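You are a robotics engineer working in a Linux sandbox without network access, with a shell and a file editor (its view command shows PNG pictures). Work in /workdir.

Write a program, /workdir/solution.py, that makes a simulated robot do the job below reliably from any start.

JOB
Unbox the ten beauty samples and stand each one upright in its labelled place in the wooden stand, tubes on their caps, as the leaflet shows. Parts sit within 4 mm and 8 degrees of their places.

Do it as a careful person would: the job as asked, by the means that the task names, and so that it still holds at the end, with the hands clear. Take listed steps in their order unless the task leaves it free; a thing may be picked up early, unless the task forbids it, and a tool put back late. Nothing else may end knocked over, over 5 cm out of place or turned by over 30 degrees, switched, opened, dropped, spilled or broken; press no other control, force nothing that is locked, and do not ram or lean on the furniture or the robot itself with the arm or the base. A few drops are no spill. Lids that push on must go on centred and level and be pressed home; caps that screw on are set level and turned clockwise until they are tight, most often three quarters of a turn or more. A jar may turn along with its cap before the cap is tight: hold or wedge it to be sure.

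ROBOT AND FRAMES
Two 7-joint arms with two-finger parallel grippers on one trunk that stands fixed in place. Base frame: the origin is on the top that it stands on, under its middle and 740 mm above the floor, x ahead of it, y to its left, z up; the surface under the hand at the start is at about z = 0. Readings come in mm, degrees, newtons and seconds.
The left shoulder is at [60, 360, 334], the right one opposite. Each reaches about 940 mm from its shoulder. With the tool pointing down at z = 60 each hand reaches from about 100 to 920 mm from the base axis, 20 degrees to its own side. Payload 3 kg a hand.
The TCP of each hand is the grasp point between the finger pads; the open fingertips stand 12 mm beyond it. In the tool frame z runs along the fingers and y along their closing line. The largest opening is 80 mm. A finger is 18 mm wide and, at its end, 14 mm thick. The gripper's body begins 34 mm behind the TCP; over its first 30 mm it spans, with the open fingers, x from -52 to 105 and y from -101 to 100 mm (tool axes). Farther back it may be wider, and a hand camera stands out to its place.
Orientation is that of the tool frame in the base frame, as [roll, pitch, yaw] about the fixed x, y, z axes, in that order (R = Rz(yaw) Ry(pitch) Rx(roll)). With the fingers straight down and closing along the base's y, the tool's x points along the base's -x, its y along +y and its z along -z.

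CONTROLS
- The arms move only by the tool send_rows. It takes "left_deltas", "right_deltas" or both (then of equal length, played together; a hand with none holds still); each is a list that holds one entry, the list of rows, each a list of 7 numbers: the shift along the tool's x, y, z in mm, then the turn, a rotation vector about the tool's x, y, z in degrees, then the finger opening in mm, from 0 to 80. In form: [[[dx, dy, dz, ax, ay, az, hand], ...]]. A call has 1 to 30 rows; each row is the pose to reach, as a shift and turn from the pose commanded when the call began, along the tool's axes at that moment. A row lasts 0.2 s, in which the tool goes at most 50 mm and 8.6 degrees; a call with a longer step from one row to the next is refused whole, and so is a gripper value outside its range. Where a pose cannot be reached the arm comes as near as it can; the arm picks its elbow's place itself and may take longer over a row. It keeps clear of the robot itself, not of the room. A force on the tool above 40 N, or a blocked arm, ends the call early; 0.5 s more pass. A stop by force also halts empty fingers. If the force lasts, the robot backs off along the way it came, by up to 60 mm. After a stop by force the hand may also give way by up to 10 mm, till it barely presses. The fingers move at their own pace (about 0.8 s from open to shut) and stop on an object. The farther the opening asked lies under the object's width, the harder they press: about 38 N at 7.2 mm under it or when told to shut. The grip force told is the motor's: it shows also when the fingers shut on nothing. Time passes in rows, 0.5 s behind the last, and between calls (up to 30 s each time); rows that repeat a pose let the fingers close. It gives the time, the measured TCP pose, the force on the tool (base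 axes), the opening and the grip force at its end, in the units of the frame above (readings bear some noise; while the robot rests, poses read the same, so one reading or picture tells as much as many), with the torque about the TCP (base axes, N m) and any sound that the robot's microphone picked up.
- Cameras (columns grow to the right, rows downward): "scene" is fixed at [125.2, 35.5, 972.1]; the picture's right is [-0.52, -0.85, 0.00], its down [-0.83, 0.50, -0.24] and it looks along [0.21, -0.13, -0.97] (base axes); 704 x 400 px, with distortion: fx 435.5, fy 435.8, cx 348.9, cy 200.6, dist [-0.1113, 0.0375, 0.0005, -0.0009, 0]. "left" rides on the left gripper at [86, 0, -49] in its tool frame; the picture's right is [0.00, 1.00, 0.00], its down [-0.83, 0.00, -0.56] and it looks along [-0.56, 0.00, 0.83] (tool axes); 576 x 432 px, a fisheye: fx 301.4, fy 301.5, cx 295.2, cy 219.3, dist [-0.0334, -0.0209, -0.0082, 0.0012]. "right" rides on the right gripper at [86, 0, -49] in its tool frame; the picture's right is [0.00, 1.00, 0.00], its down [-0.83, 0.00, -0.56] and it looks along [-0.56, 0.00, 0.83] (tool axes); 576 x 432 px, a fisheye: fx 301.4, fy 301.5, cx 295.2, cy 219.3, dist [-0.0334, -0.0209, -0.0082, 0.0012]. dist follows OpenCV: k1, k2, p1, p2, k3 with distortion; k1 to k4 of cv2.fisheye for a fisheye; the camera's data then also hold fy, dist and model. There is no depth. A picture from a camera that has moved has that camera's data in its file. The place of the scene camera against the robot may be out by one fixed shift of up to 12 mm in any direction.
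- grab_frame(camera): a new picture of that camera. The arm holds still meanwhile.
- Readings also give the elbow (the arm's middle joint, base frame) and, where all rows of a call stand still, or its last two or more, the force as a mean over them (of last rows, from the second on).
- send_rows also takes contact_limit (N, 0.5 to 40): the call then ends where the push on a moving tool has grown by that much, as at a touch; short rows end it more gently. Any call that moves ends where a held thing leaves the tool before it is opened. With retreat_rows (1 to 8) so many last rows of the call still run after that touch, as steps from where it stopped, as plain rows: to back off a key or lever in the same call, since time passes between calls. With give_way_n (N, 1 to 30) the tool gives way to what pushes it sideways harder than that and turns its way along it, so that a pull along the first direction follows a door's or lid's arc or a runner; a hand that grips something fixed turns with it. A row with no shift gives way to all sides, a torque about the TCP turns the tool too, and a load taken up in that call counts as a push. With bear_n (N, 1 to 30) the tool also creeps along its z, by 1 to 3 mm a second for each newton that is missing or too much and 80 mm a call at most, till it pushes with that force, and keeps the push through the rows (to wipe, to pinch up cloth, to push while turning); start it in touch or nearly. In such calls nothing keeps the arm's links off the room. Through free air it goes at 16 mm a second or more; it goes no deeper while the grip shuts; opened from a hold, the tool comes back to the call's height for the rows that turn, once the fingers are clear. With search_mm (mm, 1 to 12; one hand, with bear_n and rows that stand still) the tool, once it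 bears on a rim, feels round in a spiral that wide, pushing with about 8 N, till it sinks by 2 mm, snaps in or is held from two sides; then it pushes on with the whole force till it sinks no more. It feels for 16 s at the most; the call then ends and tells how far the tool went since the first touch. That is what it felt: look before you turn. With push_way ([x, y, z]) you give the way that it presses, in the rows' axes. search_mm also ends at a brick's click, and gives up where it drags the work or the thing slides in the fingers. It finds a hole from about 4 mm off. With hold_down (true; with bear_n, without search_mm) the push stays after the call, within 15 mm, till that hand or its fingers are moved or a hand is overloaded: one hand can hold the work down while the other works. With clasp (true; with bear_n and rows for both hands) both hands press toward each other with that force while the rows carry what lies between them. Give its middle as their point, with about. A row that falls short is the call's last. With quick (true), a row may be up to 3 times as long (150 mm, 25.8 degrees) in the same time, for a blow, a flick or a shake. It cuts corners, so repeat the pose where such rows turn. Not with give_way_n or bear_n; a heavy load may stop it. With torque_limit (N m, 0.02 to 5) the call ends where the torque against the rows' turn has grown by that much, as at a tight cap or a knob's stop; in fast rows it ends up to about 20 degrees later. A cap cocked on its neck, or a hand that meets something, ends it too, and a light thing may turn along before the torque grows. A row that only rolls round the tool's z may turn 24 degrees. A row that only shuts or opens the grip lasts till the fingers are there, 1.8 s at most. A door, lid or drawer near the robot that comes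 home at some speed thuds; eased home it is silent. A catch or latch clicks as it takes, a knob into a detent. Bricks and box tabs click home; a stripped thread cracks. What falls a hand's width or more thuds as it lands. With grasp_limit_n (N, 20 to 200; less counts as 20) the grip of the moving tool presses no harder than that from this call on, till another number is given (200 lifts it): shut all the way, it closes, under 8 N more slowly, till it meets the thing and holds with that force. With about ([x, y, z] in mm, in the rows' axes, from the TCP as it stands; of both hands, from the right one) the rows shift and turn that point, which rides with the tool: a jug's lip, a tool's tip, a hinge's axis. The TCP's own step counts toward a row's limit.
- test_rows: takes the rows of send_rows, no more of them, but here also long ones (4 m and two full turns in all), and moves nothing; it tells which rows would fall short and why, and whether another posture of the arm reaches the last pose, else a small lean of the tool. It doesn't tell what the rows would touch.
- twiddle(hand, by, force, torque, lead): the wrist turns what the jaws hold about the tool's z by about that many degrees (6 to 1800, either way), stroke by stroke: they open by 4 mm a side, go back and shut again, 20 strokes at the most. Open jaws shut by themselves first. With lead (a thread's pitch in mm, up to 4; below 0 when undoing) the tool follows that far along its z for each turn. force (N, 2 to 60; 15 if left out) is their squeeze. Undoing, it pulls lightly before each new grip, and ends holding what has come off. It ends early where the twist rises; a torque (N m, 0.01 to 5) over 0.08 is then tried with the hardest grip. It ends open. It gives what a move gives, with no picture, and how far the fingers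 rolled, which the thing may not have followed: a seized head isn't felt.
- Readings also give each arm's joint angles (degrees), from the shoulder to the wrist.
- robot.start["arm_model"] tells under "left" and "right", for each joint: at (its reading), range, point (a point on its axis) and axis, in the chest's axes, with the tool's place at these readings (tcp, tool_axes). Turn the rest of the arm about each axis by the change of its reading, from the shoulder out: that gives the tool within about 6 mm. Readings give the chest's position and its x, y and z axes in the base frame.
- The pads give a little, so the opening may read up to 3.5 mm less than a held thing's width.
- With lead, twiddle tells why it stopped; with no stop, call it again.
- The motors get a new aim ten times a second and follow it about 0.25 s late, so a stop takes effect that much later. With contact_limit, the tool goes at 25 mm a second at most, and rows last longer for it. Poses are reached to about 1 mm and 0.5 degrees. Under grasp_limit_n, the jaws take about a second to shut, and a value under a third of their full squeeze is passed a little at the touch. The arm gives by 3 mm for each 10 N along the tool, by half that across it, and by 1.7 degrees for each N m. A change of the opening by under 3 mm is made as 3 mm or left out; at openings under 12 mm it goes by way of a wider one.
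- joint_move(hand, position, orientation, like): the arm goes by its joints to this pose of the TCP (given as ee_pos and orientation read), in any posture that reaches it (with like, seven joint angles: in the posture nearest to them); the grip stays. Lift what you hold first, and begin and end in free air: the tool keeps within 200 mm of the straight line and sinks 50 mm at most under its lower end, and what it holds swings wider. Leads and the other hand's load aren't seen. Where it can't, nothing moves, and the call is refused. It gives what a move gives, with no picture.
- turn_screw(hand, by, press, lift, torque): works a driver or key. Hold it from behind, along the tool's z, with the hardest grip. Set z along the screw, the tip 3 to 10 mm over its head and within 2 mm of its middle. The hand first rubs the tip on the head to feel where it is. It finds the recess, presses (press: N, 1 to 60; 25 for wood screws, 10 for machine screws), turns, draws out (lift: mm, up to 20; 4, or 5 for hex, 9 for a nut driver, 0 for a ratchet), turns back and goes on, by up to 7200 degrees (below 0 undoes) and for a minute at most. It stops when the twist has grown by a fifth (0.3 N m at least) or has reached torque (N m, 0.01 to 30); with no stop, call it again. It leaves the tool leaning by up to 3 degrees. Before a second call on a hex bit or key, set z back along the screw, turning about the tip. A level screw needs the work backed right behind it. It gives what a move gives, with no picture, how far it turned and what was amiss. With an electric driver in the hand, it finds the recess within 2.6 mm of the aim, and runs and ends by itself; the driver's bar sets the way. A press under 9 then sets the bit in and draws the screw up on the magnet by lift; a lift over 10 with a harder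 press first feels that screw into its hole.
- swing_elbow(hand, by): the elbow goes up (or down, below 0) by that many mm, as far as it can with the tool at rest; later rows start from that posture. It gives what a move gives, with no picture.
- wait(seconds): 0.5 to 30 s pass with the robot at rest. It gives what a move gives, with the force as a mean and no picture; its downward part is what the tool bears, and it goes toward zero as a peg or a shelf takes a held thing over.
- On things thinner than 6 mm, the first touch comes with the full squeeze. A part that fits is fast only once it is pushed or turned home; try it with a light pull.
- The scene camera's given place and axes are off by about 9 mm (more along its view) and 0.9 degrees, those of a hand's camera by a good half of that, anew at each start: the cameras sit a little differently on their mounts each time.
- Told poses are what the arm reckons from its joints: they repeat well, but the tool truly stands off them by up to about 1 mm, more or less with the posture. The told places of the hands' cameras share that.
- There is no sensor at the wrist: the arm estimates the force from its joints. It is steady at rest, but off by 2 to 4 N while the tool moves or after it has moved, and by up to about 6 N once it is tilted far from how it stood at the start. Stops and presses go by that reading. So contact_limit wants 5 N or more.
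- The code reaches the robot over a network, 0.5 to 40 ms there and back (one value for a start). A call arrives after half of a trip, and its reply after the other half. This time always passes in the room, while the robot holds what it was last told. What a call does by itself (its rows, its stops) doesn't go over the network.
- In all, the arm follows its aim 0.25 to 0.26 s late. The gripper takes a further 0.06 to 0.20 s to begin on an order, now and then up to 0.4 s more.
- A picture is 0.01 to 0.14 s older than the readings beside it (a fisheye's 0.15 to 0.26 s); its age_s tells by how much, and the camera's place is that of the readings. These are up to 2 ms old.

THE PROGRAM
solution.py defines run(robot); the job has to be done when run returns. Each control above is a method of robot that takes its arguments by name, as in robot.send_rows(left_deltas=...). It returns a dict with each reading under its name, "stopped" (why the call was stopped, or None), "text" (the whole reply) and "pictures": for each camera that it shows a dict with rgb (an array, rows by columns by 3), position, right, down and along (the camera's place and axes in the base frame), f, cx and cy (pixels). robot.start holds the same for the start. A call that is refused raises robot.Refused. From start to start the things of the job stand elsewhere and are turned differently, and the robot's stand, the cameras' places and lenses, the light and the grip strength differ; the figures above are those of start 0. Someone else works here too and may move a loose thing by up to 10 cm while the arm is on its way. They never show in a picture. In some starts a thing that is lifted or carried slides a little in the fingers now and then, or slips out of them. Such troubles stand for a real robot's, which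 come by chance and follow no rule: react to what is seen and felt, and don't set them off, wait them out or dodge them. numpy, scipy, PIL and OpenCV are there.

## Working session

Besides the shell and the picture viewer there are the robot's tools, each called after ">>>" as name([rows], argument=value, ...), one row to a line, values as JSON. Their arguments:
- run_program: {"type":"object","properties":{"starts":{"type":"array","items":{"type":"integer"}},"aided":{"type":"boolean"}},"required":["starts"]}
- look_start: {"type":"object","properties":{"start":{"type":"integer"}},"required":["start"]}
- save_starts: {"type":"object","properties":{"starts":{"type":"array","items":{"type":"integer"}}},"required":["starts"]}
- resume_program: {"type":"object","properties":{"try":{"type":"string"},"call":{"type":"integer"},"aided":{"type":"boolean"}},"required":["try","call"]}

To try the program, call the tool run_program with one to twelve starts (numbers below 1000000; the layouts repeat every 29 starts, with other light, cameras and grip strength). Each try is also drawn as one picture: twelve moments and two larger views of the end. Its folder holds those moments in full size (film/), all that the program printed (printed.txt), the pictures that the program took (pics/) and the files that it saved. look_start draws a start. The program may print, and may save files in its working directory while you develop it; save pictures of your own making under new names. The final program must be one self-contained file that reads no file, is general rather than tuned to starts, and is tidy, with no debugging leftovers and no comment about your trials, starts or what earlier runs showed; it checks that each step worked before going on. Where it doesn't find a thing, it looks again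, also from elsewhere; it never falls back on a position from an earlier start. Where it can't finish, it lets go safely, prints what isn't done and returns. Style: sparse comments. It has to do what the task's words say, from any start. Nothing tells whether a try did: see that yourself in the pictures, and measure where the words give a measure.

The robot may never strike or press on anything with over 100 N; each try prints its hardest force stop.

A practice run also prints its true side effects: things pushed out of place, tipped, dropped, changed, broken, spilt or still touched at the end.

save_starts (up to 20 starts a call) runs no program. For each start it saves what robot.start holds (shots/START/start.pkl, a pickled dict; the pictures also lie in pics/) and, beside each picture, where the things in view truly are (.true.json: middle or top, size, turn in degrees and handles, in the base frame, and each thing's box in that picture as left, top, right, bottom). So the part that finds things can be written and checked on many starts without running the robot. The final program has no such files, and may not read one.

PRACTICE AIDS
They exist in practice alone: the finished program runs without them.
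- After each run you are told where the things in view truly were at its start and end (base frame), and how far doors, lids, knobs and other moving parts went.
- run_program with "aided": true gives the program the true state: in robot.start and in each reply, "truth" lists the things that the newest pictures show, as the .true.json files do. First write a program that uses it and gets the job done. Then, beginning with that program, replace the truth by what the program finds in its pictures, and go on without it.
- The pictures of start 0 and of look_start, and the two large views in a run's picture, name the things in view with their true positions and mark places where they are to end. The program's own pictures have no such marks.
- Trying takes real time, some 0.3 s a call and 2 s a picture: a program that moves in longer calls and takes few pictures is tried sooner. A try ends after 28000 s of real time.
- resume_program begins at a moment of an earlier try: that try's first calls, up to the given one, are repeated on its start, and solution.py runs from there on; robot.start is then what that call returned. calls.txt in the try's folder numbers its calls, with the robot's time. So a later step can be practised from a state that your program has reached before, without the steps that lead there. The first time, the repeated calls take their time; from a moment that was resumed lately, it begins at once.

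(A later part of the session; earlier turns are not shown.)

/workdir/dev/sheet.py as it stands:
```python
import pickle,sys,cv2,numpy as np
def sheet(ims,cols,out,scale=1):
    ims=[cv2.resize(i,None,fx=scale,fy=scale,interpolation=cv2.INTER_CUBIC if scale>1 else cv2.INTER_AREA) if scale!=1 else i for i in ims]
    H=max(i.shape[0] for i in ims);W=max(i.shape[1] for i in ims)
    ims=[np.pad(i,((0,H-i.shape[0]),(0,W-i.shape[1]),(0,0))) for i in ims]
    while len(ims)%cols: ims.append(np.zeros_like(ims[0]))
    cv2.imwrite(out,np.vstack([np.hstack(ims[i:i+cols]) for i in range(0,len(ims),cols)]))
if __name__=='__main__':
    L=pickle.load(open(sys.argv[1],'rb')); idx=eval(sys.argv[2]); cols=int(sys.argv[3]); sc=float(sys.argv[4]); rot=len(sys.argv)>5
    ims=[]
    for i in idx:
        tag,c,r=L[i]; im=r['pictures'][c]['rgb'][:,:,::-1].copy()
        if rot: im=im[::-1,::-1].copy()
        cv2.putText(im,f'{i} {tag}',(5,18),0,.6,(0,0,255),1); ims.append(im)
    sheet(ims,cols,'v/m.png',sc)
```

```bash
cd /workdir; cat dev/tr.sh; cat dev/spy.py; ls runs | tail -12; sh dev/tr.sh 024_start258 230 330 "" 200
```

```text
# usage: tr.sh run from to [grep] [width]
awk -v a=$2 -v b=$3 '($1+0>=a && $1+0<=b) {on=1} ($1+0>b) {on=0} on' runs/$1/trace.txt | grep -E "${4:-.}" | grep -v "snap<" | sed -e 's/swing<travel<//; s/the commanded pose.*measured//; s/  */ /g; s/\[ /[/g; s/ \]/]/g; s/\(\.[0-9][0-9]\)[0-9]*/\1/g; s/set_fingers/sf/; s/measure_/m_/g; s/identify/id/; s/\(n[0-9]*\) \[[^]]*\]/\1/; s/q\[[^]]*\]//; s/ sachet//; s/stopped in row//; s/trying<//; s/ F\[[^]]*\]//' | awk '/m_hold.* v2/ {n++; if (n%19!=0) next} {print}' | uniq | cut -c1-${5:-150}


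import pickle as _pk, traceback as _tb, time as _tm, sys as _sys
_KEYS=dict(zip([s.name for s in make_samples()],['large','small','shampoo','mask','hand cream','polish','vial','lipstick','balm','serum']),stand='sample stand',box='july')
def _who(k=2,n=9):
    f=_sys._getframe(k); out=[]
    while f and len(out)<n:
        if f.f_code.co_name not in('<genexpr>','<listcomp>','run','call','<module>','__enter__','attempt','advance','bring','rows','glide','_fit','_run'): out.append(f.f_code.co_name)
        if f.f_code.co_name=='run': break
        f=f.f_back
    return '<'.join(out)
class _Spy:
    def __init__(s,r):
        s.r=r; s.start=r.start; s.Refused=r.Refused; s.log=[]; s.calls=[]; s.last=r.start; s.txt=open('trace.txt','w'); s.n=0; s.job=None; s.truth={}; s.refused=0; s.forces=0
    def note(s,t): s.txt.write(t+'\n'); s.txt.flush()
    def __getattr__(s,name):
        def call(**kw):
            s.n+=1; who=_who(1)
            try: r=getattr(s.r,name)(**kw)
            except s.Refused as e:
                s.n-=1; s.refused+=1; s.note(f"  REFUSED {who} {kw.get('hand')} {np.round(kw.get('like',0))} {str(e)[:150]}"); raise
            st={k:v for k,v in r.items() if k not in('pictures','truth','text')}
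            if name=='grab_frame':
                J=s.job; a=[a for a in J.arms if a.name==kw['camera']][0]
                r2={k:v for k,v in r.items() if k!='text'}; r2['state']={k:v for k,v in s.last.items() if k not in('pictures','truth','text')}; r2['call']=s.n
                r2['extra']=dict(hold=a.hold,held=a.held and a.held.name,holds={b.name:(b.held and b.held.name,b.hold) for b in J.arms},stand=J.stand.pose,box=J.box.pose,leaflet=J.leaflet.pose,wall=J.wall.pose,poses={x.name:x.pose for x in J.samples},last={x.name:x.last_pose for x in J.samples},done={x.name:x.done for x in J.samples},mounts=[b.mount for b in J.arms])
                s.truth={t['name']:t for t in r.get('truth',[])}
                s.log.append((who.replace('snap<',''),kw['camera'],r2)); s.note(f'{s.n} PIC {len(s.log)-1} {kw["camera"][0]} {who}')
            elif name!='test_rows':
                s.last=r; h=kw.get('hand') or ('left' if 'left_deltas' in kw else 'right')
                odd={k:v for k,v in st.items() if k not in s.start and 'mean' not in k and 'allow' not in k and 'stopped' not in k and 'so far' not in k}
                stop=str(r['stopped'] or '').replace('the force on the tool changed by as much as was asked','CONTACT')
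                line=f"{s.n} t{r['t']} {name[:4]} {h[0]} {who} p{np.round(r[h+'_ee_pos'],1)} q{np.round(r[h+'_joint angles']).astype(int)} F{r[h+'_force']} op{r[h+'_opening']} {stop} {odd or ''}"
                s.note(line); ('search_mm' in kw) and s.note('    TEXT '+r['text'].replace('\n',' | ')[:420]); s.calls.append((s.n,name,kw,st))
                if (r['stopped'] or odd) and not ('lower' in who and 'CONTACT' in stop and 'heard' not in odd): print(s.n,who,stop[:70].replace('stopped in ',''),str(odd or '')[:70])
            return r
        return call
_S=None
_fit0=Watcher.fit
def _fit(self,thing,views,guess,spread,pivot=None,rounds=4):
    m=_fit0(self,thing,views,guess,spread,pivot,rounds); who=_who(2,3)
    if 'review' in who and (m.seen<50 or m.edges>0.68): return m
    t=[t for n,t in _S.truth.items() if _KEYS[thing.name] in n and 'leaflet' not in n]
    e=f" err{thing.middle(m.pose)-t[0]['centre']} tilt{tilt_of(m.pose):.0f}/{t[0]['tilt']}" if t else ''
    _S.note(f"    fit {who} {thing.name} v{len(views)} e{m.edges:.2f} c{m.colour:.2f} s{m.spill:.2f} n{m.seen} {m.steps} at{thing.middle(m.pose)}{e}")
    return m
Watcher.fit=_fit
def _wrap(name):
    f=getattr(Job,name)
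    def call(self,*a):
        t=_tm.time(); r=f(self,*a)
        if name=='plan_put' and 'plan_take' in _who(1): return r
        def d(x):
            if isinstance(x,Reach): return f"{x.arm.name[0]}{np.array(x.grasp)}"
            if isinstance(x,Put): return f"{d(x.reach)} drop {x.drop}"
            if isinstance(x,Drag): return f'{x.reach.arm.name} {x.tool[:3,3]} {x.shift}'
            if isinstance(x,Meeting): return str(np.array(x.grasp))
            return str(getattr(x,'name',x if x is None or isinstance(x,(float,bool,np.bool_)) else ''))[:14]
        _S.note(f"  == {name} {d(a[0])} -> {d(r)} {_tm.time()-t:.1f}s"); return r
    setattr(Job,name,call)
for _n in ('plan_drag','plan_take','plan_put','plan_meeting','plan_rest','insert'): _wrap(_n)
_print=print
def print(*a):
    _print(f'[{_S.n}]',*a); _S.note('!!! '+' '.join(map(str,a)))
INJECT={}
_rng=np.random.default_rng(1); _did=set()
_ins=Job.insert
def _insert(self,arm,goal,drop):
    if INJECT.get('offset') and not arm.held.thin and ('o',arm.held.name) not in _did:
        _did.add(('o',arm.held.name)); a=_rng.uniform(0,6.28); d=INJECT['offset']*np.array([np.cos(a),np.sin(a),0]); _S.note(f'INJ offset {d}'); goal=pose(d)@goal; arm.glide(raised(goal,HOLE_DEPTH+4),pace=5)
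    return _ins(self,arm,goal,drop)
Job.insert=_insert
_trav=Job.travel
def _travel(self,arm,goal):
    s=arm.held
    if s and self.samples.index(s) in INJECT.get('drop',()) and ('d',s.name) not in _did and size(arm.tool[:3,3]-arm.tool_at(goal)[:3,3])>60:
        _did.add(('d',s.name)); q=self.route(arm,goal)[0]; arm.swing(arm.joints+_rng.uniform(.15,1)*(q-arm.joints)); print('INJ drop',s.name,arm.tool[:3,3])
        arm.set_fingers(min(80,arm.opening+12)); arm.set_fingers(0); self.check_grip(arm)
    return _trav(self,arm,goal)
Job.travel=_travel
_rise=Job.rise
def _rise2(self,arm):
    s=arm.held
    if s and self.samples.index(s) in INJECT.get('drop',()) and ('d',s.name) not in _did and _rng.uniform()<INJECT.get('lift',0.7):
        _did.add(('d',s.name)); h=_rng.uniform(*INJECT.get('h',(40,140))); g=raised(arm.aim,h); arm.rows(arm.line(arm.aim,raised(arm.aim,25),7)+arm.line(raised(arm.aim,25),g,30)); print('INJ drop at lift',s.name,round(h))
        arm.rows([pose(_rng.normal(0,INJECT.get('kick',12),3)*(1,1,0)+20*UP)@arm.aim@from_step(np.r_[0,0,0,_rng.normal(0,3,3).clip(-4,4)])]*2,[min(80,arm.opening+8)]*2); arm.set_fingers(min(80,arm.opening+12)); arm.set_fingers(0); self.check_grip(arm)
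    return _rise(self,arm)
Job.rise=_rise2
class _Enough(BaseException): pass
_bring=Job.bring
def _bring2(self,sample):
    if self.samples.index(sample) in INJECT.get('skip',()): return
    _bring(self,sample)
    if self.samples.index(sample)==INJECT.get('upto'): print('UPTO',[x.done for x in self.samples]); raise _Enough
Job.bring=_bring2
def run(robot):
    global _rng,_S
    _rng=np.random.default_rng(int(abs(robot.start['pictures']['scene']['position'][0])*100))
    if 'pick' in INJECT: INJECT['drop']=set(_rng.choice(INJECT['from'],INJECT['pick'],replace=False))
    np.set_printoptions(precision=1,suppress=True,linewidth=200)
    _S=s=_Spy(robot); t0=_tm.time()
    try: s.job=Job(s); s.job.run()
    except _Enough: pass
    except Exception: _tb.print_exc(limit=-5)
    finally:
        _pk.dump(s.log,open('log.pkl','wb')); _pk.dump((robot.start,s.calls),open('calls.pkl','wb')); print('real',round(_tm.time()-t0),'cpu',round(_tm.process_time()),'pics',len(s.log),'t',s.last['t'],'refused',s.refused,'MB',__import__('resource').getrusage(0).ru_maxrss//1000)
023_start244
023_start245
023_start246
024_start247
024_start248
024_start250
024_start252
024_start254
024_start257
024_start258
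024_start260
024_start261
 fit m_stand<align<put stand v1 e0.97 c0.80 s0.02 n648 at[305.1 -121. 21.5] err[-0.9 -1. -1.5] tilt0/0
 fit m_hold<align<put hand cream v1 e0.88 c0.70 s0.11 n201 at[276.2 4. 207.2] err[0.2 -1. 1.2] tilt1/0
231 t409.6 send l go<put<_bring2 p[273.7 3.8 120.8]  op29.8 
 fit m_stand<align<put stand v1 e0.93 c0.81 s0.00 n594 at[305.7 -121.5 23.] err[-0.3 -1.5 0.] tilt0/0
 fit m_hold<align<put hand cream v1 e0.94 c0.66 s0.03 n201 at[274.4 2.9 95.4] err[0.4 -1.1 1.4] tilt0/0
234 t412.7 send l go<put<_bring2 p[275.3 3.2 100.4]  op29.8 
235 t415.7 send l lower<insert<_insert<put<_bring2 p[274.9 2.9 77.5]  op29.8  12 (left hand): CONTACT; the commanded pose now lies on the row's line, as far along as the tool got 
 == insert left -> True 1.3s
236 t416.6 send l sf<release<put<_bring2 p[274.9 2.9 77.4]  op35.8 
237 t418.5 send l rise<_rise2<release<put<_bring2 p[275.2 3.4 176.6]  op35.8 
 fit m_stand<put<_bring2 stand v1 e0.96 c0.82 s0.00 n662 at[305.6 -120.9 22.3] err[-0.4 -0.9 -0.7] tilt0/0
 fit inspect<put<_bring2 hand cream v1 e1.00 c0.85 s0.01 n167 at[275.3 2.7 50.7] err[-0.7 -0.3 -0.3] tilt0/0
 == plan_take nail polish -> l[335 0 58 0 0] 10.4s
240 t424.4 join l _travel<arrange<take<_bring2 p[333.7 124.7 222.7]  op35.8 
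243 t427.0 send l go<take<_bring2 p[332.4 124.5 134.]  op23.8 
 fit sight<take<_bring2 nail polish v1 e0.89 c0.49 s0.31 n168 at[333.2 124.1 39.2] err[-0.8 -0.9 1.2] tilt1/0
246 t429.3 send l go<take<_bring2 p[333.1 125. 103.5]  op23.8 
247 t431.8 send l close_on<take<_bring2 p[333.2 124.2 63.5]  op23.8 
248 t432.8 send l grip<close_on<take<_bring2 p[333.2 124.2 63.5]  op14.0 
249 t434.7 send l _rise2<take<_bring2 p[332.2 124.5 164.2]  op14.0 
!!! INJ drop at lift nail polish 101
250 t436.1 send l _rise2<take<_bring2 p[329.3 124.1 183.7]  op22.0 
251 t437.0 send l sf<_rise2<take<_bring2 p[329.3 124.1 183.7]  op34.0 
252 t438.1 send l sf<_rise2<take<_bring2 p[329.3 124.1 183.6]  op0.0 
!!! the nail polish left the fingers
253 t440.0 join l _travel<arrange<look<around<examine<find<_bring2 p[306. 107.7 234.5]  op0.0 
256 t443.8 join l _travel<arrange<look<around<examine<find<_bring2 p[305.6 140.3 234.6]  op79.5 
 fit id<examine<find nail polish v2 e0.55 c0.36 s0.40 n222 at[334.2 125. 39.9] err[-13.8 -0. -0.1] tilt0/56
 fit id<examine<find nail polish v2 e0.39 c0.05 s0.02 n204 at[273.6 -47.6 40.8] err[-74.4 -172.6 0.8] tilt5/56
 fit id<examine<find nail polish v2 e0.40 c0.06 s0.02 n215 at[273.4 -47.1 41.1] err[-74.6 -172.1 1.1] tilt3/56
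 fit search<id<examine nail polish v2 e0.31 c0.33 s0.25 n490 at[323.6 134.4 136.7] err[-24.4 9.4 96.7] tilt10/56
 fit search<id<examine nail polish v2 e0.54 c0.70 s0.30 n367 at[346.2 128.2 66.6] err[-1.8 3.2 26.6] tilt12/56
 fit search<id<examine nail polish v2 e0.90 c0.72 s0.13 n188 at[316.3 123.6 25.7] err[-31.7 -1.4 -14.3] tilt109/56
 fit search<id<examine nail polish v2 e0.89 c0.71 s0.27 n312 at[347.7 124.2 39.2] err[-0.3 -0.8 -0.8] tilt59/56
 fit search<id<examine nail polish v2 e0.86 c0.72 s0.14 n197 at[315.9 123.2 26.3] err[-32.1 -1.8 -13.7] tilt107/56
 fit search<id<examine nail polish v2 e0.82 c0.69 s0.35 n320 at[346.9 124.1 37.8] err[-1.1 -0.9 -2.2] tilt67/56
 fit search<id<examine nail polish v2 e0.88 c0.70 s0.27 n314 at[347.7 124.2 39.1] err[-0.3 -0.8 -0.9] tilt59/56
 fit search<id<examine nail polish v2 e0.88 c0.69 s0.27 n317 at[347.7 124.2 39.4] err[-0.3 -0.8 -0.6] tilt58/56
 fit search<id<examine nail polish v2 e0.77 c0.68 s0.27 n321 at[347.7 123.5 39.5] err[-0.3 -1.5 -0.5] tilt58/56
 fit search<id<examine nail polish v2 e0.93 c0.67 s0.08 n168 at[317.5 124.4 24.5] err[-30.5 -0.6 -15.5] tilt113/56
 fit search<id<examine nail polish v2 e0.63 c0.38 s0.37 n267 at[324.3 123.8 39.8] err[-23.7 -1.2 -0.2] tilt17/56
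 fit search<id<examine nail polish v2 e0.85 c0.69 s0.18 n190 at[347.4 117.9 15.9] err[-0.6 -7.1 -24.1] tilt130/56
 fit search<id<examine nail polish v2 e0.89 c0.68 s0.27 n315 at[347.6 124.3 39.7] err[-0.4 -0.7 -0.3] tilt57/56
 fit search<id<examine nail polish v2 e0.89 c0.69 s0.27 n315 at[347.7 124.2 39.2] err[-0.3 -0.8 -0.8] tilt58/56
 fit search<id<examine nail polish v2 e0.74 c0.64 s0.25 n387 at[344. 123.3 45.7] err[-4. -1.7 5.7] tilt69/56
 fit search<id<examine nail polish v2 e0.63 c0.66 s0.30 n333 at[338.4 121. 54.5] err[-9.6 -4. 14.5] tilt23/56
 fit search<id<examine nail polish v2 e0.61 c0.67 s0.23 n272 at[336.3 126.1 32.8] err[-11.7 1.1 -7.2] tilt145/56
 fit search<id<examine nail polish v2 e0.53 c0.56 s0.39 n272 at[323. 124.1 37.9] err[-25. -0.9 -2.1] tilt47/56
 fit search<id<examine nail polish v2 e0.50 c0.60 s0.28 n267 at[332.7 109.2 28.8] err[-15.3 -15.8 -11.2] tilt77/56
 fit id<examine<find nail polish v2 e0.43 c0.72 s0.39 n359 at[310. 123.6 36.7] err[-38. -1.4 -3.3] tilt90/56
 == plan_take nail polish -> r[180 -130 11 9 0] 29.7s
259 t466.9 join l _travel<arrange<take<_bring2 p[447.4 402.7 297.9]  op79.5 
260 t469.7 join l _travel<arrange<take<_bring2 p[312.7 720.1 364.7]  op79.5 
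261 t471.7 join r _travel<arrange<take<_bring2 p[504.3 -407.6 385.8]  op31.8 
262 t474.1 join r _travel<arrange<take<_bring2 p[396.2 -51.3 392.4]  op31.8 
263 t476.0 join r _travel<arrange<take<_bring2 p[341.9 123.9 201.8]  op31.8 
266 t479.4 send r go<take<_bring2 p[341.5 123.8 111.4]  op36.8 
 fit review<sight<take nail polish v1 e0.58 c0.42 s0.00 n167 at[318.3 124.1 25.8] err[-29.7 -0.9 -14.2] tilt113/56
 fit sight<take<_bring2 nail polish v1 e0.79 c0.60 s0.12 n143 at[322.1 122.8 24.] err[-25.9 -2.2 -16.] tilt113/56
269 t481.8 send r go<take<_bring2 p[346.1 124.2 81.6]  op36.8 
270 t484.1 send r close_on<take<_bring2 p[345.4 124.2 42.]  op36.8 
271 t485.2 send r grip<close_on<take<_bring2 p[345.5 124.3 42.2]  op28.0 
272 t487.5 send r rise<_rise2<take<_bring2 p[345.1 124.6 201.1]  op28.0 
 fit m_hold<take<_bring2 nail polish v1 e0.68 c0.30 s0.03 n151 at[318.8 123.9 181.1] err[-29.2 -1.1 -17.9] tilt117/55
275 t492.6 join l _travel<side_views<m_hold<take<_bring2 p[426.8 305.8 308.9]  op79.5 
278 t496.3 join l _travel<side_views<m_hold<take<_bring2 p[312.3 720. 365.1]  op79.5 
 fit side_views<m_hold<take stand v1 e0.93 c0.83 s0.01 n610 at[306.5 -120.8 20.8] err[0.5 -0.8 -2.2] tilt0/0
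 fit m_hold<take<_bring2 nail polish v2 e0.74 c0.41 s0.01 n247 at[321. 123.9 181.7] err[-27. -1.1 -17.3] tilt124/55
 == plan_put nail polish -> None 0.1s
 == plan_meeting right -> [25 -12 58 0 0] 30.9s
279 t510.8 join r _travel<arrange<hand_over<_bring2 p[421.9 0.6 303.3]  op27.8 
280 t513.7 join l _travel<arrange<hand_over<_bring2 p[451. 97.1 376.]  op79.5 
 fit m_hold<hand_over<_bring2 nail polish v1 e0.57 c0.59 s0.03 n232 at[429.8 29.5 322.3] err[9.8 26.5 22.3] tilt53/129
 fit m_hold<hand_over<_bring2 nail polish v1 e0.57 c0.59 s0.03 n232 at[429.7 29.7 322.4] err[9.7 26.7 22.4] tilt53/129
!!! the nail polish has slid in the fingers
 == plan_put nail polish -> None 0.1s
 == plan_meeting right -> [25 0 62 0 0] 32.5s
285 t530.1 join r _travel<arrange<hand_over<_bring2 p[419.9 -0.8 304.2]  op27.8 
286 t531.7 join l _travel<arrange<hand_over<_bring2 p[470.1 103.5 386.4]  op24.2 
287 t533.3 join l _travel<arrange<hand_over<_bring2 p[419.7 132.3 300.3]  op24.2 
 fit m_hold<hand_over<_bring2 nail polish v1 e0.66 c0.65 s0.12 n234 at[418.5 35.4 300.2] err[-1.5 37.4 -0.8] tilt90/93
 fit m_hold<hand_over<_bring2 nail polish v2 e0.69 c0.66 s0.06 n379 at[420.5 29.9 303.8] err[0.5 31.9 2.8] tilt87/93
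 fit m_hold<hand_over<_bring2 nail polish v1 e0.64 c0.66 s0.11 n233 at[419.1 33.7 301.3] err[-0.9 35.7 0.3] tilt89/93
292 t538.8 send l go<hand_over<_bring2 p[420.1 106.2 302.3]  op24.2 
293 t541.3 send l close_on<hand_over<_bring2 p[419.6 62.6 301.6]  op24.2 
294 t542.4 send l grip<close_on<hand_over<_bring2 p[419.6 62.6 301.6]  op0.0 
295 t543.3 send l sf<close_on<hand_over<_bring2 p[419.6 62.6 301.6]  op24.0 
296 t545.1 send l hand_over<_bring2 p[419.5 132.4 300.5]  op24.0 
!!! the fingers missed the nail polish
 == plan_put nail polish -> None 0.1s
 == plan_meeting right -> [335 0 58 0 0] 20.7s
297 t555.4 join r _travel<arrange<hand_over<_bring2 p[420.3 -0.5 304.1]  op27.5 
298 t557.3 join l _travel<arrange<hand_over<_bring2 p[420. 128.1 300.2]  op24.0 
 fit m_hold<hand_over<_bring2 nail polish v1 e0.62 c0.66 s0.08 n232 at[420.4 34.5 299.] err[0.4 36.5 -2.] tilt91/92
 fit m_hold<hand_over<_bring2 nail polish v2 e0.56 c0.54 s0.06 n394 at[421.4 36.3 304.5] err[1.4 38.3 3.5] tilt77/92
 fit m_hold<hand_over<_bring2 nail polish v1 e0.61 c0.67 s0.08 n232 at[419.9 33.4 299.7] err[-0.1 35.4 -1.3] tilt90/92
303 t563.1 send l go<hand_over<_bring2 p[419.4 102.3 299.4]  op24.0 
304 t565.6 send l close_on<hand_over<_bring2 p[419.8 57.7 299.6]  op24.0 
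305 t566.7 send l grip<close_on<hand_over<_bring2 p[419.8 57.7 299.6]  op0.0 
306 t567.9 send l sf<close_on<hand_over<_bring2 p[419.8 57.7 299.6]  op24.0 
307 t569.6 send l hand_over<_bring2 p[420.2 128.8 299.8]  op24.0 
!!! the fingers missed the nail polish
 == plan_put nail polish -> None 0.1s
 == plan_meeting right -> [20 -12 58 0 0] 35.9s
308 t586.8 join r _travel<arrange<hand_over<_bring2 p[419.8 -1.2 304.2]  op27.5 
309 t588.8 join l _travel<arrange<hand_over<_bring2 p[414.7 123.4 330.1]  op24.0 
 fit m_hold<hand_over<_bring2 nail polish v1 e0.60 c0.57 s0.09 n236 at[417.9 33.7 311.3] err[-1.1 34.7 10.3] tilt71/112
 fit m_hold<hand_over<_bring2 nail polish v2 e0.66 c0.65 s0.05 n382 at[419.8 28.5 313.5] err[0.8 29.5 12.5] tilt68/112
 fit m_hold<hand_over<_bring2 nail polish v1 e0.59 c0.57 s0.09 n235 at[418.3 32.8 311.6] err[-0.7 33.8 10.6] tilt71/112
314 t594.6 send l go<hand_over<_bring2 p[414.8 100.3 325.6]  op24.0 
315 t597.4 send l close_on<hand_over<_bring2 p[418.7 55.1 319.4]  op24.0 
316 t598.3 send l grip<close_on<hand_over<_bring2 p[418.7 55.1 319.4]  op0.0 
317 t599.2 send l sf<close_on<hand_over<_bring2 p[418.7 55.2 319.4]  op24.0 
318 t600.9 send l hand_over<_bring2 p[414.4 123.8 329.9]  op24.0 
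!!! the fingers missed the nail polish
 == plan_put nail polish -> None 0.0s
 == plan_meeting right -> [200 24 58 0 0] 43.9s
319 t616.4 join r _travel<arrange<hand_over<_bring2 p[419.9 -0.3 304.2]  op27.5 
320 t620.7 join l _travel<arrange<hand_over<_bring2 p[410.6 121.8 273.1]  op24.0 
 fit m_hold<hand_over<_bring2 nail polish v1 e0.63 c0.55 s0.00 n273 at[420.7 35.7 302.] err[0.7 36.7 1.] tilt87/93
 fit m_hold<hand_over<_bring2 nail polish v2 e0.47 c0.56 s0.07 n416 at[420.8 40.1 311.9] err[0.8 41.1 10.9] tilt60/93
 fit m_hold<hand_over<_bring2 nail polish v1 e0.62 c0.59 s0.00 n273 at[420.8 34.5 302.1] err[0.8 35.5 1.1] tilt87/93
325 t626.9 send l go<hand_over<_bring2 p[415.4 100.5 289.2]  op24.0 
326 t629.4 send l close_on<hand_over<_bring2 p[421.9 58.8 303.2]  op24.0 
327 t630.5 send l grip<close_on<hand_over<_bring2 p[421.9 58.7 303.2]  op0.0 
328 t631.6 send l sf<close_on<hand_over<_bring2 p[421.9 58.7 303.2]  op24.0 
329 t633.4 send l hand_over<_bring2 p[410.1 122.3 273.4]  op24.0 
!!! the fingers missed the nail polish
330 t634.5 send l rise<_rise2<_bring2 p[410.1 122.2 281.1]  op24.0 
 == plan_put nail polish -> None 0.1s
 == plan_meeting right -> [150 0 66 0 0] 52.7s
```

```bash
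cd /workdir; cat dev/t40.py; cat dev/vz.py; sh dev/tr.sh 024_start258 495 530 "" 200 | head -60
```

```text
from vz import *
ims=[]
for name in ['023_start233','021_start225','021_start228','021_start229','021_start221']:
    R=Run(name); J=R.J; views=[R.view(i) for i in range(12)]; R.restore(R.view(12)); J.find_leaflet(views)
    bare = cv2.erode(cv2.blur(evidence(views, 'white', TABLE, J.scenery(None)), (5, 5)), np.ones((15, 15)))
    J.free_spots = TABLE[::8, ::8][(bare > 0.4)[::8, ::8] & (TABLE[::8, ::8, X] > 230)]
    im=cv2.cvtColor((bare*255).clip(0,255).astype(np.uint8),cv2.COLOR_GRAY2BGR)
    holders = J.stand.solids() + J.box.solids() + J.room[1:]
    for s in J.free_spots:
        ok=clearance(np.array([s+20*UP]),0,holders,80)>70 and clearance(np.array([s+20*UP]),0,J.neighbours(),80)>65
        cv2.circle(im,(int((s[1]+750)/5),int((s[0]-40)/5)),1,(0,255,0) if ok else (0,0,255),-1)
    ims.append(im[::-1,::-1])
    for k,g in ((0,Grasp(180,-47,67)),(8,Grasp(-80,-60,19,6,3.5))):
      for a in J.arms:
        x=J.samples[k]; a.held,a.hold=x,hold_of(g); t=time.time()
        try: p=J.plan_rest(a); print(name[4:],k,a.name,x.middle(p.at).round(),round(tilt_of(p.at)),f'{time.time()-t:.1f}s',end=' | ')
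        except Setback as e: print(e,end=' | ')
        a.held=None
    print()
cv2.imwrite('v/a.png',np.hstack(ims))
import sys,pickle,time,copy; sys.path.insert(0,'/workdir/dev')
from mock import *
from sheet import sheet
np.set_printoptions(precision=2,suppress=True,linewidth=220)
import os
ns=load(*sorted(f[:-3] for f in os.listdir('/workdir/src') if f.endswith('.py') and f[0] in os.environ.get('PARTS','abcdefg'))); globals().update(ns)
class Run:
    def __init__(s,name,cal=True):
        s.name=name; s.L=pickle.load(open(f'/workdir/runs/{name}/log.pkl','rb')); s.start,s.calls=pickle.load(open(f'/workdir/runs/{name}/calls.pkl','rb'))
        s.J=Watcher(s); s.A={a.name:a for a in s.J.arms}
        f=f'/workdir/v/mount_{name}.pkl'
        if cal and os.path.exists(f):
            for a,m in zip(s.J.arms,pickle.load(open(f,'rb'))): a.mount=m
        elif cal and 'mounts' in s.L[-1][2]['extra']:
            for a,m in zip(s.J.arms,s.L[-1][2]['extra']['mounts']): a.mount=m
        for a in s.J.arms: s.view([c for t,c,r in s.L].index(a.name))
    def view(s,i):
        t,c,r=s.L[i]
        for a in s.J.arms: a.read(r['state'])
        a=s.A[c]; v=View(a,r['pictures'][c],a.solids()[-2:]+s.J.other(a).solids()); v.tag=t; v.truth={x['name']:x for x in r.get('truth',[])}; v.extra=r['extra']; v.rgb=r['pictures'][c]['rgb']; v.i=i
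        return v
    def true(s,views,x):
        k={'stand':'sample stand','box':'july','leaflet':'leaflet'}.get(x.name) or KEYS[s.J.samples.index(x)]
        for v in views:
            for n,t in v.truth.items():
                if k in n and ('leaflet' in n)==(k=='leaflet'): return t
    def restore(s,v):
        for x in s.J.samples: x.pose=v.extra['poses'][x.name]
        for k in('stand','box','leaflet','wall'):
            if k in v.extra: getattr(s.J,k).pose=v.extra[k]
    def world(s,v):
        s.restore(v)
        T={n:t for n,t in v.truth.items()}
        for n,t in T.items():
            if n=='sample stand': s.J.stand.pose=tpose(ns,t)
            elif 'july' in n: s.J.box.pose=tpose(ns,t)
            for k,x in zip(KEYS,s.J.samples):
                if k in n and 'leaflet' not in n and (x.pose is None or t['tilt']<3): x.pose=tpose(ns,t)
        if v.extra['held']:
            x=[x for x in s.J.samples if x.name==v.extra['held']][0]; x.pose=v.tool@inverse(v.extra['hold'])
    def blockers(s,v,thing):
        return v.blockers+[q for x in s.J.samples+[s.J.stand,s.J.box] if x is not thing for q in x.solids()]
def draw(im,sg,steps,sc,col=(0,0,255),count=400):
    o,_=sg.outline(steps,count)
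    for p,c in zip(sg.pixels(o.points,steps),o.contour): cv2.circle(im,tuple(((p+.5)*sc*8-4).astype(int)),8 if sc>1.5 else 4,col if c else (255,255,0),-1,cv2.LINE_AA,3)
def big(v,sc,gain=1): return cv2.convertScaleAbs(cv2.resize(v.rgb[:,:,::-1],None,fx=sc,fy=sc,interpolation=cv2.INTER_CUBIC),alpha=gain)
RUNS=['012_start28','012_start15','012_start27','012_start20','011_start15','011_start28','010_start2']
def crop(v,sg,steps,H=420,W=300,gain=1.3,over=True):
    uv=sg.pixels(sg.thing.corners,steps); c=(uv.min(0)+uv.max(0))/2; sc=min(W/(np.ptp(uv[:,0])+24),H/(np.ptp(uv[:,1])+24),6)
    M=np.array([[-sc,0,W/2+sc*c[0]],[0,-sc,H/2+sc*c[1]]]); im=cv2.warpAffine(v.rgb[:,:,::-1],M,(W,H),flags=cv2.INTER_CUBIC)
    im=(255*(im/255.*gain).clip(0,1)**.8).astype(np.uint8)
    if over:
        o,_=sg.outline(steps,160)
        for p,k in zip(sg.pixels(o.points,steps),o.contour): cv2.circle(im,tuple(((M[:,:2]@p+M[:,2])*8).astype(int)),7,(0,255,0) if k else (255,255,0),-1,cv2.LINE_AA,3)
    return im
def label(im,s):
    for i,t in enumerate(s.split('\n')): cv2.putText(im,t,(3,14+15*i),0,.45,(0,0,255),1,cv2.LINE_AA)
    return im
def at(R,v,x,P): return Sighting(v,x,lambda p:inverse(v.camera)@P,R.blockers(v,x))
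def show(R,v,x,P,text='',**k): return label(crop(v,at(R,v,x,P),np.zeros(6),**k),f'{v.i} {v.tag}\n{text}')
def yaw(P): return np.degrees(np.arctan2(-P[0,1],P[1,1]))
def fm(m): return f'e{m.edges:.2f} c{m.colour:.2f} s{m.spill:.2f} n{m.seen}'
 fit m_hold<hand_over<_bring2 nail polish v1 e0.62 c0.56 s0.02 n234 at[419.5 31. 310.8] err[-0.5 34. 13.8] tilt70/108
496 t1095.4 send l go<hand_over<_bring2 p[419.4 103.2 336.7]  op24.0 
497 t1097.9 send l close_on<hand_over<_bring2 p[420. 60.9 321.8]  op24.0 
498 t1099.0 send l grip<close_on<hand_over<_bring2 p[420. 61. 321.7]  op0.0 
499 t1100.1 send l sf<close_on<hand_over<_bring2 p[420. 61. 321.7]  op23.0 
500 t1101.8 send l hand_over<_bring2 p[419.5 127.7 346.8]  op23.0 
!!! the fingers missed the nail polish
 == plan_put nail polish -> None 0.0s
 == plan_meeting right -> [205 24 58 0 0] 18.2s
501 t1118.0 join r _travel<arrange<hand_over<_bring2 p[420.4 -1.6 301.9]  op27.5 
502 t1120.2 join l _travel<arrange<hand_over<_bring2 p[397.5 129. 255.9]  op23.0 
503 t1122.4 join l _travel<arrange<hand_over<_bring2 p[407.6 122.2 274.3]  op23.0 
 fit m_hold<hand_over<_bring2 nail polish v1 e0.63 c0.32 s0.00 n261 at[420.6 34.8 298.2] err[0.6 37.8 -0.8] tilt90/89
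 fit m_hold<hand_over<_bring2 nail polish v2 e0.60 c0.54 s0.01 n408 at[420.2 29.5 298.5] err[0.2 32.5 -0.5] tilt92/89
 fit m_hold<hand_over<_bring2 nail polish v1 e0.63 c0.33 s0.01 n263 at[420.6 33.9 298.] err[0.6 36.9 -1.] tilt90/89
508 t1127.5 send l go<hand_over<_bring2 p[413.3 99.1 281.9]  op23.0 
509 t1130.0 send l close_on<hand_over<_bring2 p[420.3 57.7 297.3]  op23.0 
510 t1130.9 send l grip<close_on<hand_over<_bring2 p[420.3 57.7 297.2]  op0.0 
511 t1131.8 send l sf<close_on<hand_over<_bring2 p[420.3 57.7 297.2]  op24.0 
512 t1133.5 send l hand_over<_bring2 p[407.8 122.7 274.5]  op24.0 
!!! the fingers missed the nail polish
513 t1134.5 send l rise<_rise2<_bring2 p[407.5 122.6 281.3]  op24.0 
!!! no place to set the nail polish down
514 t1166.9 send r let_go<_bring2 p[419.6 -1.6 115.5]  op27.5  17 (right hand): CONTACT; the commanded pose now lies on the row's line, as far along as the tool got 
!!! 514 let_go<_bring2 row 17 (right hand): CONTACT; the commanded pose now lies o 
515 t1167.8 send r sf<release<let_go<_bring2 p[419.6 -1.7 115.6]  op37.5 {'heard': 'thud'}
!!! 515 sf<release<let_go<_bring2 {'heard': 'thud'}
516 t1169.8 send r rise<_rise2<release<let_go<_bring2 p[420.2 -1. 227.3]  op37.5 
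517 t1171.7 join r _travel<arrange<look<around<examine<find<_bring2 p[532.4 -279.2 401.6]  op37.5 
518 t1174.1 join r _travel<arrange<look<around<examine<find<_bring2 p[312.4 -721.1 364.3]  op37.5 
519 t1175.7 join l _travel<arrange<look<around<examine<find<_bring2 p[294.9 104.1 214.7]  op24.0 
520 t1177.8 join l _travel<arrange<look<around<examine<find<_bring2 p[305.6 106.9 234.4]  op24.0 
523 t1181.4 join l _travel<arrange<look<around<examine<find<_bring2 p[305.4 140.3 234.2]  op80.0 
 fit id<examine<find nail polish v2 e0.29 c0.20 s0.40 n222 at[329.4 127.4 39.3] err[-90.6 124.4 25.3] tilt1/90
 fit id<examine<find nail polish v2 e0.36 c0.05 s0.02 n201 at[274. -47.3 40.6] err[-146. -50.3 26.6] tilt3/90
 fit id<examine<find nail polish v2 e0.37 c0.06 s0.03 n202 at[273.4 -46.9 40.8] err[-146.6 -49.9 26.8] tilt2/90
 fit search<id<examine nail polish v2 e0.28 c0.11 s0.07 n513 at[319.3 113.5 169.] err[-100.7 110.5 155.] tilt13/90
 fit search<id<examine nail polish v2 e0.61 c0.56 s0.23 n295 at[422.4 23.3 30.3] err[2.4 20.3 16.3] tilt4/90
 fit search<id<examine nail polish v2 e0.97 c0.75 s0.06 n267 at[421.4 1.3 10.5] err[1.4 -1.7 -3.5] tilt88/90
 fit search<id<examine nail polish v2 e0.72 c0.63 s0.10 n288 at[421.6 33.7 10.] err[1.6 30.7 -4.] tilt90/90
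 fit search<id<examine nail polish v2 e0.61 c0.62 s0.20 n228 at[407.4 13.1 19.3] err[-12.6 10.1 5.3] tilt78/90
 fit search<id<examine nail polish v2 e0.64 c0.55 s0.16 n278 at[441.7 13.8 12.3] err[21.7 10.8 -1.7] tilt88/90
 fit search<id<examine nail polish v2 e0.72 c0.63 s0.10 n289 at[421.4 33.8 10.2] err[1.4 30.8 -3.8] tilt90/90
 fit search<id<examine nail polish v2 e0.68 c0.62 s0.17 n277 at[439.3 16.3 12.2] err[19.3 13.3 -1.8] tilt58/90
 fit search<id<examine nail polish v2 e0.84 c0.78 s0.26 n218 at[407.7 16.3 1.5] err[-12.3 13.3 -12.5] tilt119/90
 fit search<id<examine nail polish v2 e0.68 c0.76 s0.32 n209 at[445. 3.4 -16.6] err[25. 0.4 -30.6] tilt132/90
 fit search<id<examine nail polish v2 e0.65 c0.58 s0.09 n282 at[426.7 18.7 31.1] err[6.7 15.7 17.1] tilt55/90
 fit search<id<examine nail polish v2 e0.80 c0.78 s0.17 n265 at[423.8 1.2 9.7] err[3.8 -1.8 -4.3] tilt89/90
 fit search<id<examine nail polish v2 e0.98 c0.72 s0.06 n265 at[421.3 1.4 10.7] err[1.3 -1.6 -3.3] tilt88/90
 fit search<id<examine nail polish v2 e0.61 c0.57 s0.20 n296 at[424.2 33.8 12.6] err[4.2 30.8 -1.4] tilt90/90
 fit search<id<examine nail polish v2 e0.76 c0.64 s0.08 n275 at[413.3 7.8 23.6] err[-6.7 4.8 9.6] tilt52/90
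 fit search<id<examine nail polish v2 e0.71 c0.71 s0.13 n206 at[401.9 17.6 12.2] err[-18.1 14.6 -1.8] tilt127/90
 fit search<id<examine nail polish v2 e0.58 c0.60 s0.13 n307 at[411. 38.5 27.5] err[-9. 35.5 13.5] tilt112/90
 fit search<id<examine nail polish v2 e0.69 c0.56 s0.20 n287 at[436.4 19.7 16.9] err[16.4 16.7 2.9] tilt58/90
 fit search<id<examine nail polish v2 e0.56 c0.44 s0.35 n300 at[418.1 22.8 34.1] err[-1.9 19.8 20.1] tilt41/90
 fit id<examine<find nail polish v2 e0.96 c0.73 s0.06 n268 at[420.2 2.1 12.4] err[0.2 -0.9 -1.6] tilt89/90
526 t1191.0 join l _travel<arrange<look<around<examine<examine<find p[446.9 402.1 297.2]  op80.0 
527 t1193.0 join l _travel<arrange<look<around<examine<examine<find p[312. 720.7 364.4]  op80.0 
528 t1195.8 join r _travel<arrange<look<around<examine<examine<find p[518.9 -433.6 313.5]  op37.5 
529 t1197.8 join r _travel<arrange<look<around<examine<examine<find p[441. -67.7 259.6]  op37.5 
```

```bash
cd /workdir; sh dev/tr.sh 024_start261 380 700 "==|!!!|close_on|fit (sight|meas)" 170 | head -90
```

```text
 fit m_stand<align<put stand v1 e0.97 c0.86 s0.03 n643 at[355.2 -269.7 22.5] err[-0.8 0.3 -0.5] tilt0/0
 fit m_hold<align<put scent vial v1 e0.91 c0.81 s0.17 n223 at[326. -246.2 197.] err[-0. -0.2 1.] tilt1/1
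 fit m_stand<align<put stand v1 e0.95 c0.84 s0.01 n530 at[355.8 -269.8 23.4] err[-0.2 0.2 0.4] tilt0/0
 fit m_hold<align<put scent vial v1 e0.91 c0.69 s0.36 n222 at[325.3 -246.1 85.9] err[0.3 0.9 0.9] tilt0/1
 == insert left -> True 1.9s
 fit m_stand<put<_bring2 stand v1 e0.97 c0.82 s0.01 n618 at[355.2 -269.6 22.7] err[-0.8 0.4 -0.3] tilt0/0
 == plan_take lipstick -> l[0 0 68 0 0] 0.6s
 fit sight<take<_bring2 lipstick v1 e0.97 c0.69 s0.02 n204 at[335.6 -90.7 34.5] err[0.6 -0.7 -0.5] tilt1/0
398 t681.9 send l close_on<take<_bring2 p[335.6 -90.3 67.3]  op28.9 
399 t682.8 send l grip<close_on<take<_bring2 p[335.6 -90.3 67.4]  op19.5 
 fit m_hold<take<_bring2 lipstick v1 e0.94 c0.88 s0.22 n243 at[336.1 -91.5 201.] err[0.1 -1.5 -0.] tilt1/1
 == plan_put lipstick -> l[359.1 -0.4 67.5 0. 0.6] drop 4 0.1s
 fit m_stand<align<put stand v1 e0.97 c0.86 s0.01 n605 at[355.2 -269.7 22.5] err[-0.8 0.3 -0.5] tilt0/0
 fit m_hold<align<put lipstick v1 e0.98 c0.66 s0.24 n244 at[324.8 -288.3 200.1] err[0.8 0.7 0.1] tilt1/1
 fit m_stand<align<put stand v1 e0.94 c0.83 s0.00 n552 at[355.3 -269.4 23.2] err[-0.7 0.6 0.2] tilt0/0
 fit m_hold<align<put lipstick v1 e0.96 c0.65 s0.24 n245 at[325. -287.8 88.8] err[-0. 0.2 0.8] tilt1/1
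 == insert left -> True 1.7s
 fit m_stand<put<_bring2 stand v1 e0.96 c0.85 s0.01 n597 at[355. -269.6 22.9] err[-1. 0.4 -0.1] tilt0/0
 == plan_take lip balm -> l[30 0 39 0 0] 38.3s
 fit sight<take<_bring2 lip balm v1 e1.00 c0.85 s0.00 n103 at[383.8 110.6 23.6] err[-0.2 0.6 0.6] tilt0/0
424 t727.4 send l close_on<take<_bring2 p[384. 110.5 43.5]  op43.3 
425 t728.8 send l grip<close_on<take<_bring2 p[384. 110.5 43.5]  op32.8 
!!! INJ drop at lift lip balm 96
!!! the lip balm left the fingers
 == plan_take lip balm -> l[330 0 42 0 0] 31.1s
 fit sight<take<_bring2 lip balm v1 e0.67 c0.60 s0.12 n126 at[394.3 107.7 32.2] err[7.3 -1.3 -0.8] tilt22/15
 fit sight<take<_bring2 lip balm v1 e0.67 c0.58 s0.14 n125 at[394.1 107.7 32.6] err[7.1 -1.3 -0.4] tilt22/15
444 t769.4 send l close_on<take<_bring2 p[385.3 107.8 53.4]  op42.9 
445 t771.1 send l grip<close_on<take<_bring2 p[385.3 107.8 53.6]  op33.9 
 fit m_hold<take<_bring2 lip balm v1 e0.61 c0.67 s0.10 n189 at[392.5 107.2 184.7] err[5.5 -1.8 -4.3] tilt20/14
 fit m_hold<take<_bring2 lip balm v2 e0.64 c0.52 s0.03 n291 at[385.8 110.2 192.] err[-1.2 1.2 3.] tilt11/14
 == plan_put lip balm -> None 0.1s
 == plan_meeting left -> None 27.4s
 == plan_rest left -> l[-30.9 -23.4 36.2 -0. -0.1] drop 0 1.7s
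 fit m_hold<set_down<_bring2 lip balm v1 e0.87 c0.61 s0.00 n188 at[602.7 248.4 181.3] err[-0.3 -0.6 1.3] tilt8/13
 fit m_hold<set_down<_bring2 lip balm v2 e0.94 c0.50 s0.00 n265 at[602.9 248.5 180.9] err[-0.1 -0.5 0.9] tilt13/13
 == plan_take lip balm -> l[30 0 39 0 0] 17.9s
 fit sight<take<_bring2 lip balm v1 e0.96 c0.84 s0.00 n197 at[601.3 250.4 18.3] err[0.3 0.4 -0.7] tilt1/0
482 t851.0 send l close_on<take<_bring2 p[601.3 250.5 38.7]  op42.9 
483 t852.6 send l grip<close_on<take<_bring2 p[601.2 250.6 38.7]  op32.8 
 fit m_hold<take<_bring2 lip balm v1 e0.97 c0.73 s0.00 n177 at[601.1 250.2 185.6] err[0.1 0.2 0.6] tilt1/0
 == plan_put lip balm -> l[29.5 -0.1 37.9 -0. 0.1] drop 4 0.2s
 fit m_stand<align<put stand v1 e0.96 c0.77 s0.01 n570 at[355. -269.4 22.7] err[-1. 0.6 -0.3] tilt0/0
 fit m_hold<align<put lip balm v1 e0.95 c0.82 s0.00 n174 at[325.3 -336.5 184.5] err[-0.7 0.5 0.5] tilt1/1
 fit m_stand<align<put stand v1 e0.92 c0.84 s0.02 n408 at[355.2 -269.3 23.5] err[-0.8 0.7 0.5] tilt0/0
 fit m_hold<align<put lip balm v1 e0.92 c0.72 s0.00 n174 at[325.1 -337. 73.] err[-0.9 0. 1.] tilt0/1
 == insert left -> True 1.4s
 fit m_stand<put<_bring2 stand v1 e0.96 c0.76 s0.00 n567 at[354.9 -269.6 23.] err[-1.1 0.4 0.] tilt0/0
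 == plan_take serum carton -> r[0 -90 26 5 0] 8.3s
 fit sight<take<_bring2 serum carton v1 e1.00 c0.66 s0.02 n240 at[291.9 74.9 36.9] err[-1.1 -0.1 2.9] tilt90/90
512 t901.0 send r close_on<take<_bring2 p[280.4 75.1 41.7]  op40.6 
513 t902.2 send r grip<close_on<take<_bring2 p[280.4 75. 41.8]  op31.2 
!!! INJ drop at lift serum carton 139
!!! 515 _rise2<take<_bring2 {'heard': 'thud'}
 fit m_hold<take<_bring2 serum carton v1 e0.28 c0.26 s0.18 n104 at[290.1 75.8 194.6] err[-2.9 0.8 160.6] tilt96/90
 fit m_hold<take<_bring2 serum carton v2 e0.52 c0.59 s0.47 n181 at[303.5 76.4 193.6] err[10.5 1.4 159.6] tilt108/90
 == plan_put serum carton -> None 0.0s
 == plan_meeting right -> [0 0 62 0 0] 2.5s
 fit m_hold<hand_over<_bring2 serum carton v1 e0.38 c0.30 s0.63 n141 at[421.5 26.4 323.7] err[128.5 -48.6 289.7] tilt52/90
 fit m_hold<hand_over<_bring2 serum carton v1 e0.74 c0.64 s0.28 n213 at[421.2 29.6 354.4] err[128.2 -45.4 320.4] tilt16/90
!!! the serum carton has slid in the fingers
 == plan_put serum carton -> None 0.0s
 == plan_meeting right -> [180 0 72 0 0] 2.3s
 fit m_hold<hand_over<_bring2 serum carton v1 e0.51 c0.75 s0.63 n213 at[421.9 17.8 329.7] err[128.9 -57.2 295.7] tilt32/90
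 fit m_hold<hand_over<_bring2 serum carton v2 e0.53 c0.69 s0.63 n193 at[421.7 14.9 330.] err[128.7 -60.1 296.] tilt35/90
 fit m_hold<hand_over<_bring2 serum carton v1 e0.64 c0.22 s0.44 n185 at[417.8 28.9 298.7] err[124.8 -46.1 264.7] tilt94/90
!!! the serum carton has slid in the fingers
 == plan_put serum carton -> None 0.0s
 == plan_meeting right -> [0 0 62 0 0] 2.1s
 fit m_hold<hand_over<_bring2 serum carton v1 e0.38 c0.62 s0.60 n198 at[433.5 37.4 299.6] err[140.5 -37.6 265.6] tilt91/90
 fit m_hold<hand_over<_bring2 serum carton v2 e0.68 c0.61 s0.65 n215 at[427.9 26.9 319.1] err[134.9 -48.1 285.1] tilt72/90
 fit m_hold<hand_over<_bring2 serum carton v1 e0.87 c0.93 s0.72 n203 at[433.3 30.7 335.8] err[140.3 -44.3 301.8] tilt58/90
!!! the serum carton has slid in the fingers
 == plan_put serum carton -> None 0.0s
 == plan_meeting right -> [0 0 62 0 0] 2.1s
 fit m_hold<hand_over<_bring2 serum carton v1 e0.60 c0.52 s0.39 n114 at[416.5 12.1 329.] err[123.5 -62.9 295.] tilt36/90
 fit m_hold<hand_over<_bring2 serum carton v2 e0.38 c0.32 s0.58 n175 at[421.1 35.7 328.4] err[128.1 -39.3 294.4] tilt64/90
 fit m_hold<hand_over<_bring2 serum carton v1 e0.65 c0.58 s0.34 n96 at[419.7 16.7 322.2] err[126.7 -58.3 288.2] tilt24/90
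!!! the serum carton has slid in the fingers
 == plan_put serum carton -> None 0.0s
 == plan_meeting right -> [180 0 72 0 0] 3.3s
 fit m_hold<hand_over<_bring2 serum carton v1 e0.58 c0.80 s0.62 n191 at[421.6 19.5 330.5] err[128.6 -55.5 296.5] tilt35/90
 fit m_hold<hand_over<_bring2 serum carton v2 e0.54 c0.61 s0.46 n163 at[419.4 0.7 323.2] err[126.4 -74.3 289.2] tilt1/90
 fit m_hold<hand_over<_bring2 serum carton v1 e0.68 c0.77 s0.61 n160 at[417.9 24. 325.2] err[124.9 -51. 291.2] tilt49/90
!!! the serum carton has slid in the fingers
 == plan_put serum carton -> None 0.0s
 == plan_meeting right -> [0 0 62 0 0] 2.5s
 fit m_hold<hand_over<_bring2 serum carton v1 e0.51 c0.41 s0.45 n116 at[416.6 23.6 326.7] err[123.6 -51.4 292.7] tilt45/90
 fit m_hold<hand_over<_bring2 serum carton v2 e0.36 c0.36 s0.29 n236 at[417.8 34.1 292.] err[124.8 -40.9 258.] tilt93/90
 fit m_hold<hand_over<_bring2 serum carton v1 e0.84 c0.62 s0.23 n92 at[416.6 19.7 323.9] err[123.6 -55.3 289.9] tilt20/90
```

```bash
cd /workdir; sh dev/tr.sh 024_start261 513 520 "" 200 | head -30;  sh dev/tr.sh 024_start260 262 280 "" 200 | grep -v "fit search" | head -50
```

```text
513 t902.2 send r grip<close_on<take<_bring2 p[280.4 75. 41.8]  op31.2 
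514 t904.3 send r _rise2<take<_bring2 p[279.8 75. 180.5]  op31.2 
!!! INJ drop at lift serum carton 139
515 t905.3 send r _rise2<take<_bring2 p[277.1 75.7 201.1]  op39.4 {'heard': 'thud'}
!!! 515 _rise2<take<_bring2 {'heard': 'thud'}
516 t906.2 send r sf<_rise2<take<_bring2 p[277.1 75.7 201.1]  op51.1 
517 t908.4 send r sf<_rise2<take<_bring2 p[277.2 75.7 201.]  op0.8 
 fit m_hold<take<_bring2 serum carton v1 e0.28 c0.26 s0.18 n104 at[290.1 75.8 194.6] err[-2.9 0.8 160.6] tilt96/90
520 t912.3 join l _travel<side_views<m_hold<take<_bring2 p[340. 268.7 315.]  op37.8 
262 t463.5 join l _travel<arrange<put<_bring2 p[312.2 720.5 364.6]  op39.1 
263 t467.7 join r _travel<arrange<put<_bring2 p[360.9 -237.8 213.]  op31.7 
 fit m_stand<align<put stand v1 e0.99 c0.83 s0.01 n128 at[308. -120.5 22.4] err[2. -0.5 -0.6] tilt0/0
 fit m_hold<align<put mask tube v1 e0.81 c0.45 s0.10 n156 at[351.8 -238.5 211.8] err[0.8 -0.5 -0.2] tilt1/1
266 t470.4 send r go<put<_bring2 p[362.8 -237.9 119.5]  op31.7 
 fit m_stand<align<put stand v1 e0.97 c0.83 s0.00 n156 at[308. -119.9 22.7] err[2. 0.1 -0.3] tilt0/0
 fit m_hold<align<put mask tube v1 e0.77 c0.46 s0.25 n160 at[353.5 -238.5 118.5] err[0.5 -0.5 -0.5] tilt0/0
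269 t473.4 send r go<put<_bring2 p[363.4 -237.9 98.2]  op31.7 
270 t475.7 send r lower<insert<_insert<put<_bring2 p[362.6 -238. 85.3]  op31.7 
 == insert right -> True 1.0s
271 t476.6 send r sf<release<put<_bring2 p[362.6 -238. 85.3]  op38.8 
272 t478.9 send r rise<_rise2<release<put<_bring2 p[363. -237.6 246.5]  op38.8 
 fit m_stand<put<_bring2 stand v1 e1.00 c0.98 s0.00 n25 at[308.7 -120.6 22.6] err[2.7 -0.6 -0.4] tilt0/0
 fit inspect<put<_bring2 mask tube v1 e0.00 c0.00 s0.00 n0 at[353.8 -238.9 73.4] err[0.8 -0.9 -132.6] tilt0/0
275 t483.6 join r _travel<arrange<look<around<examine<find<_bring2 p[312. -720.6 364.2]  op38.8 {'heard': 'thud, thud'}
!!! 275 _travel<arrange<look<around<examine<find<_bring2 {'heard': 'thud, thud'}
276 t486.5 join l _travel<arrange<look<around<examine<find<_bring2 p[546.5 295.2 358.]  op39.1 
277 t489.3 join l _travel<arrange<look<around<examine<find<_bring2 p[244.1 -149.7 352.7]  op39.1 
278 t491.5 join l _travel<arrange<look<around<examine<find<_bring2 p[329.9 -255.6 234.3]  op39.1 
```

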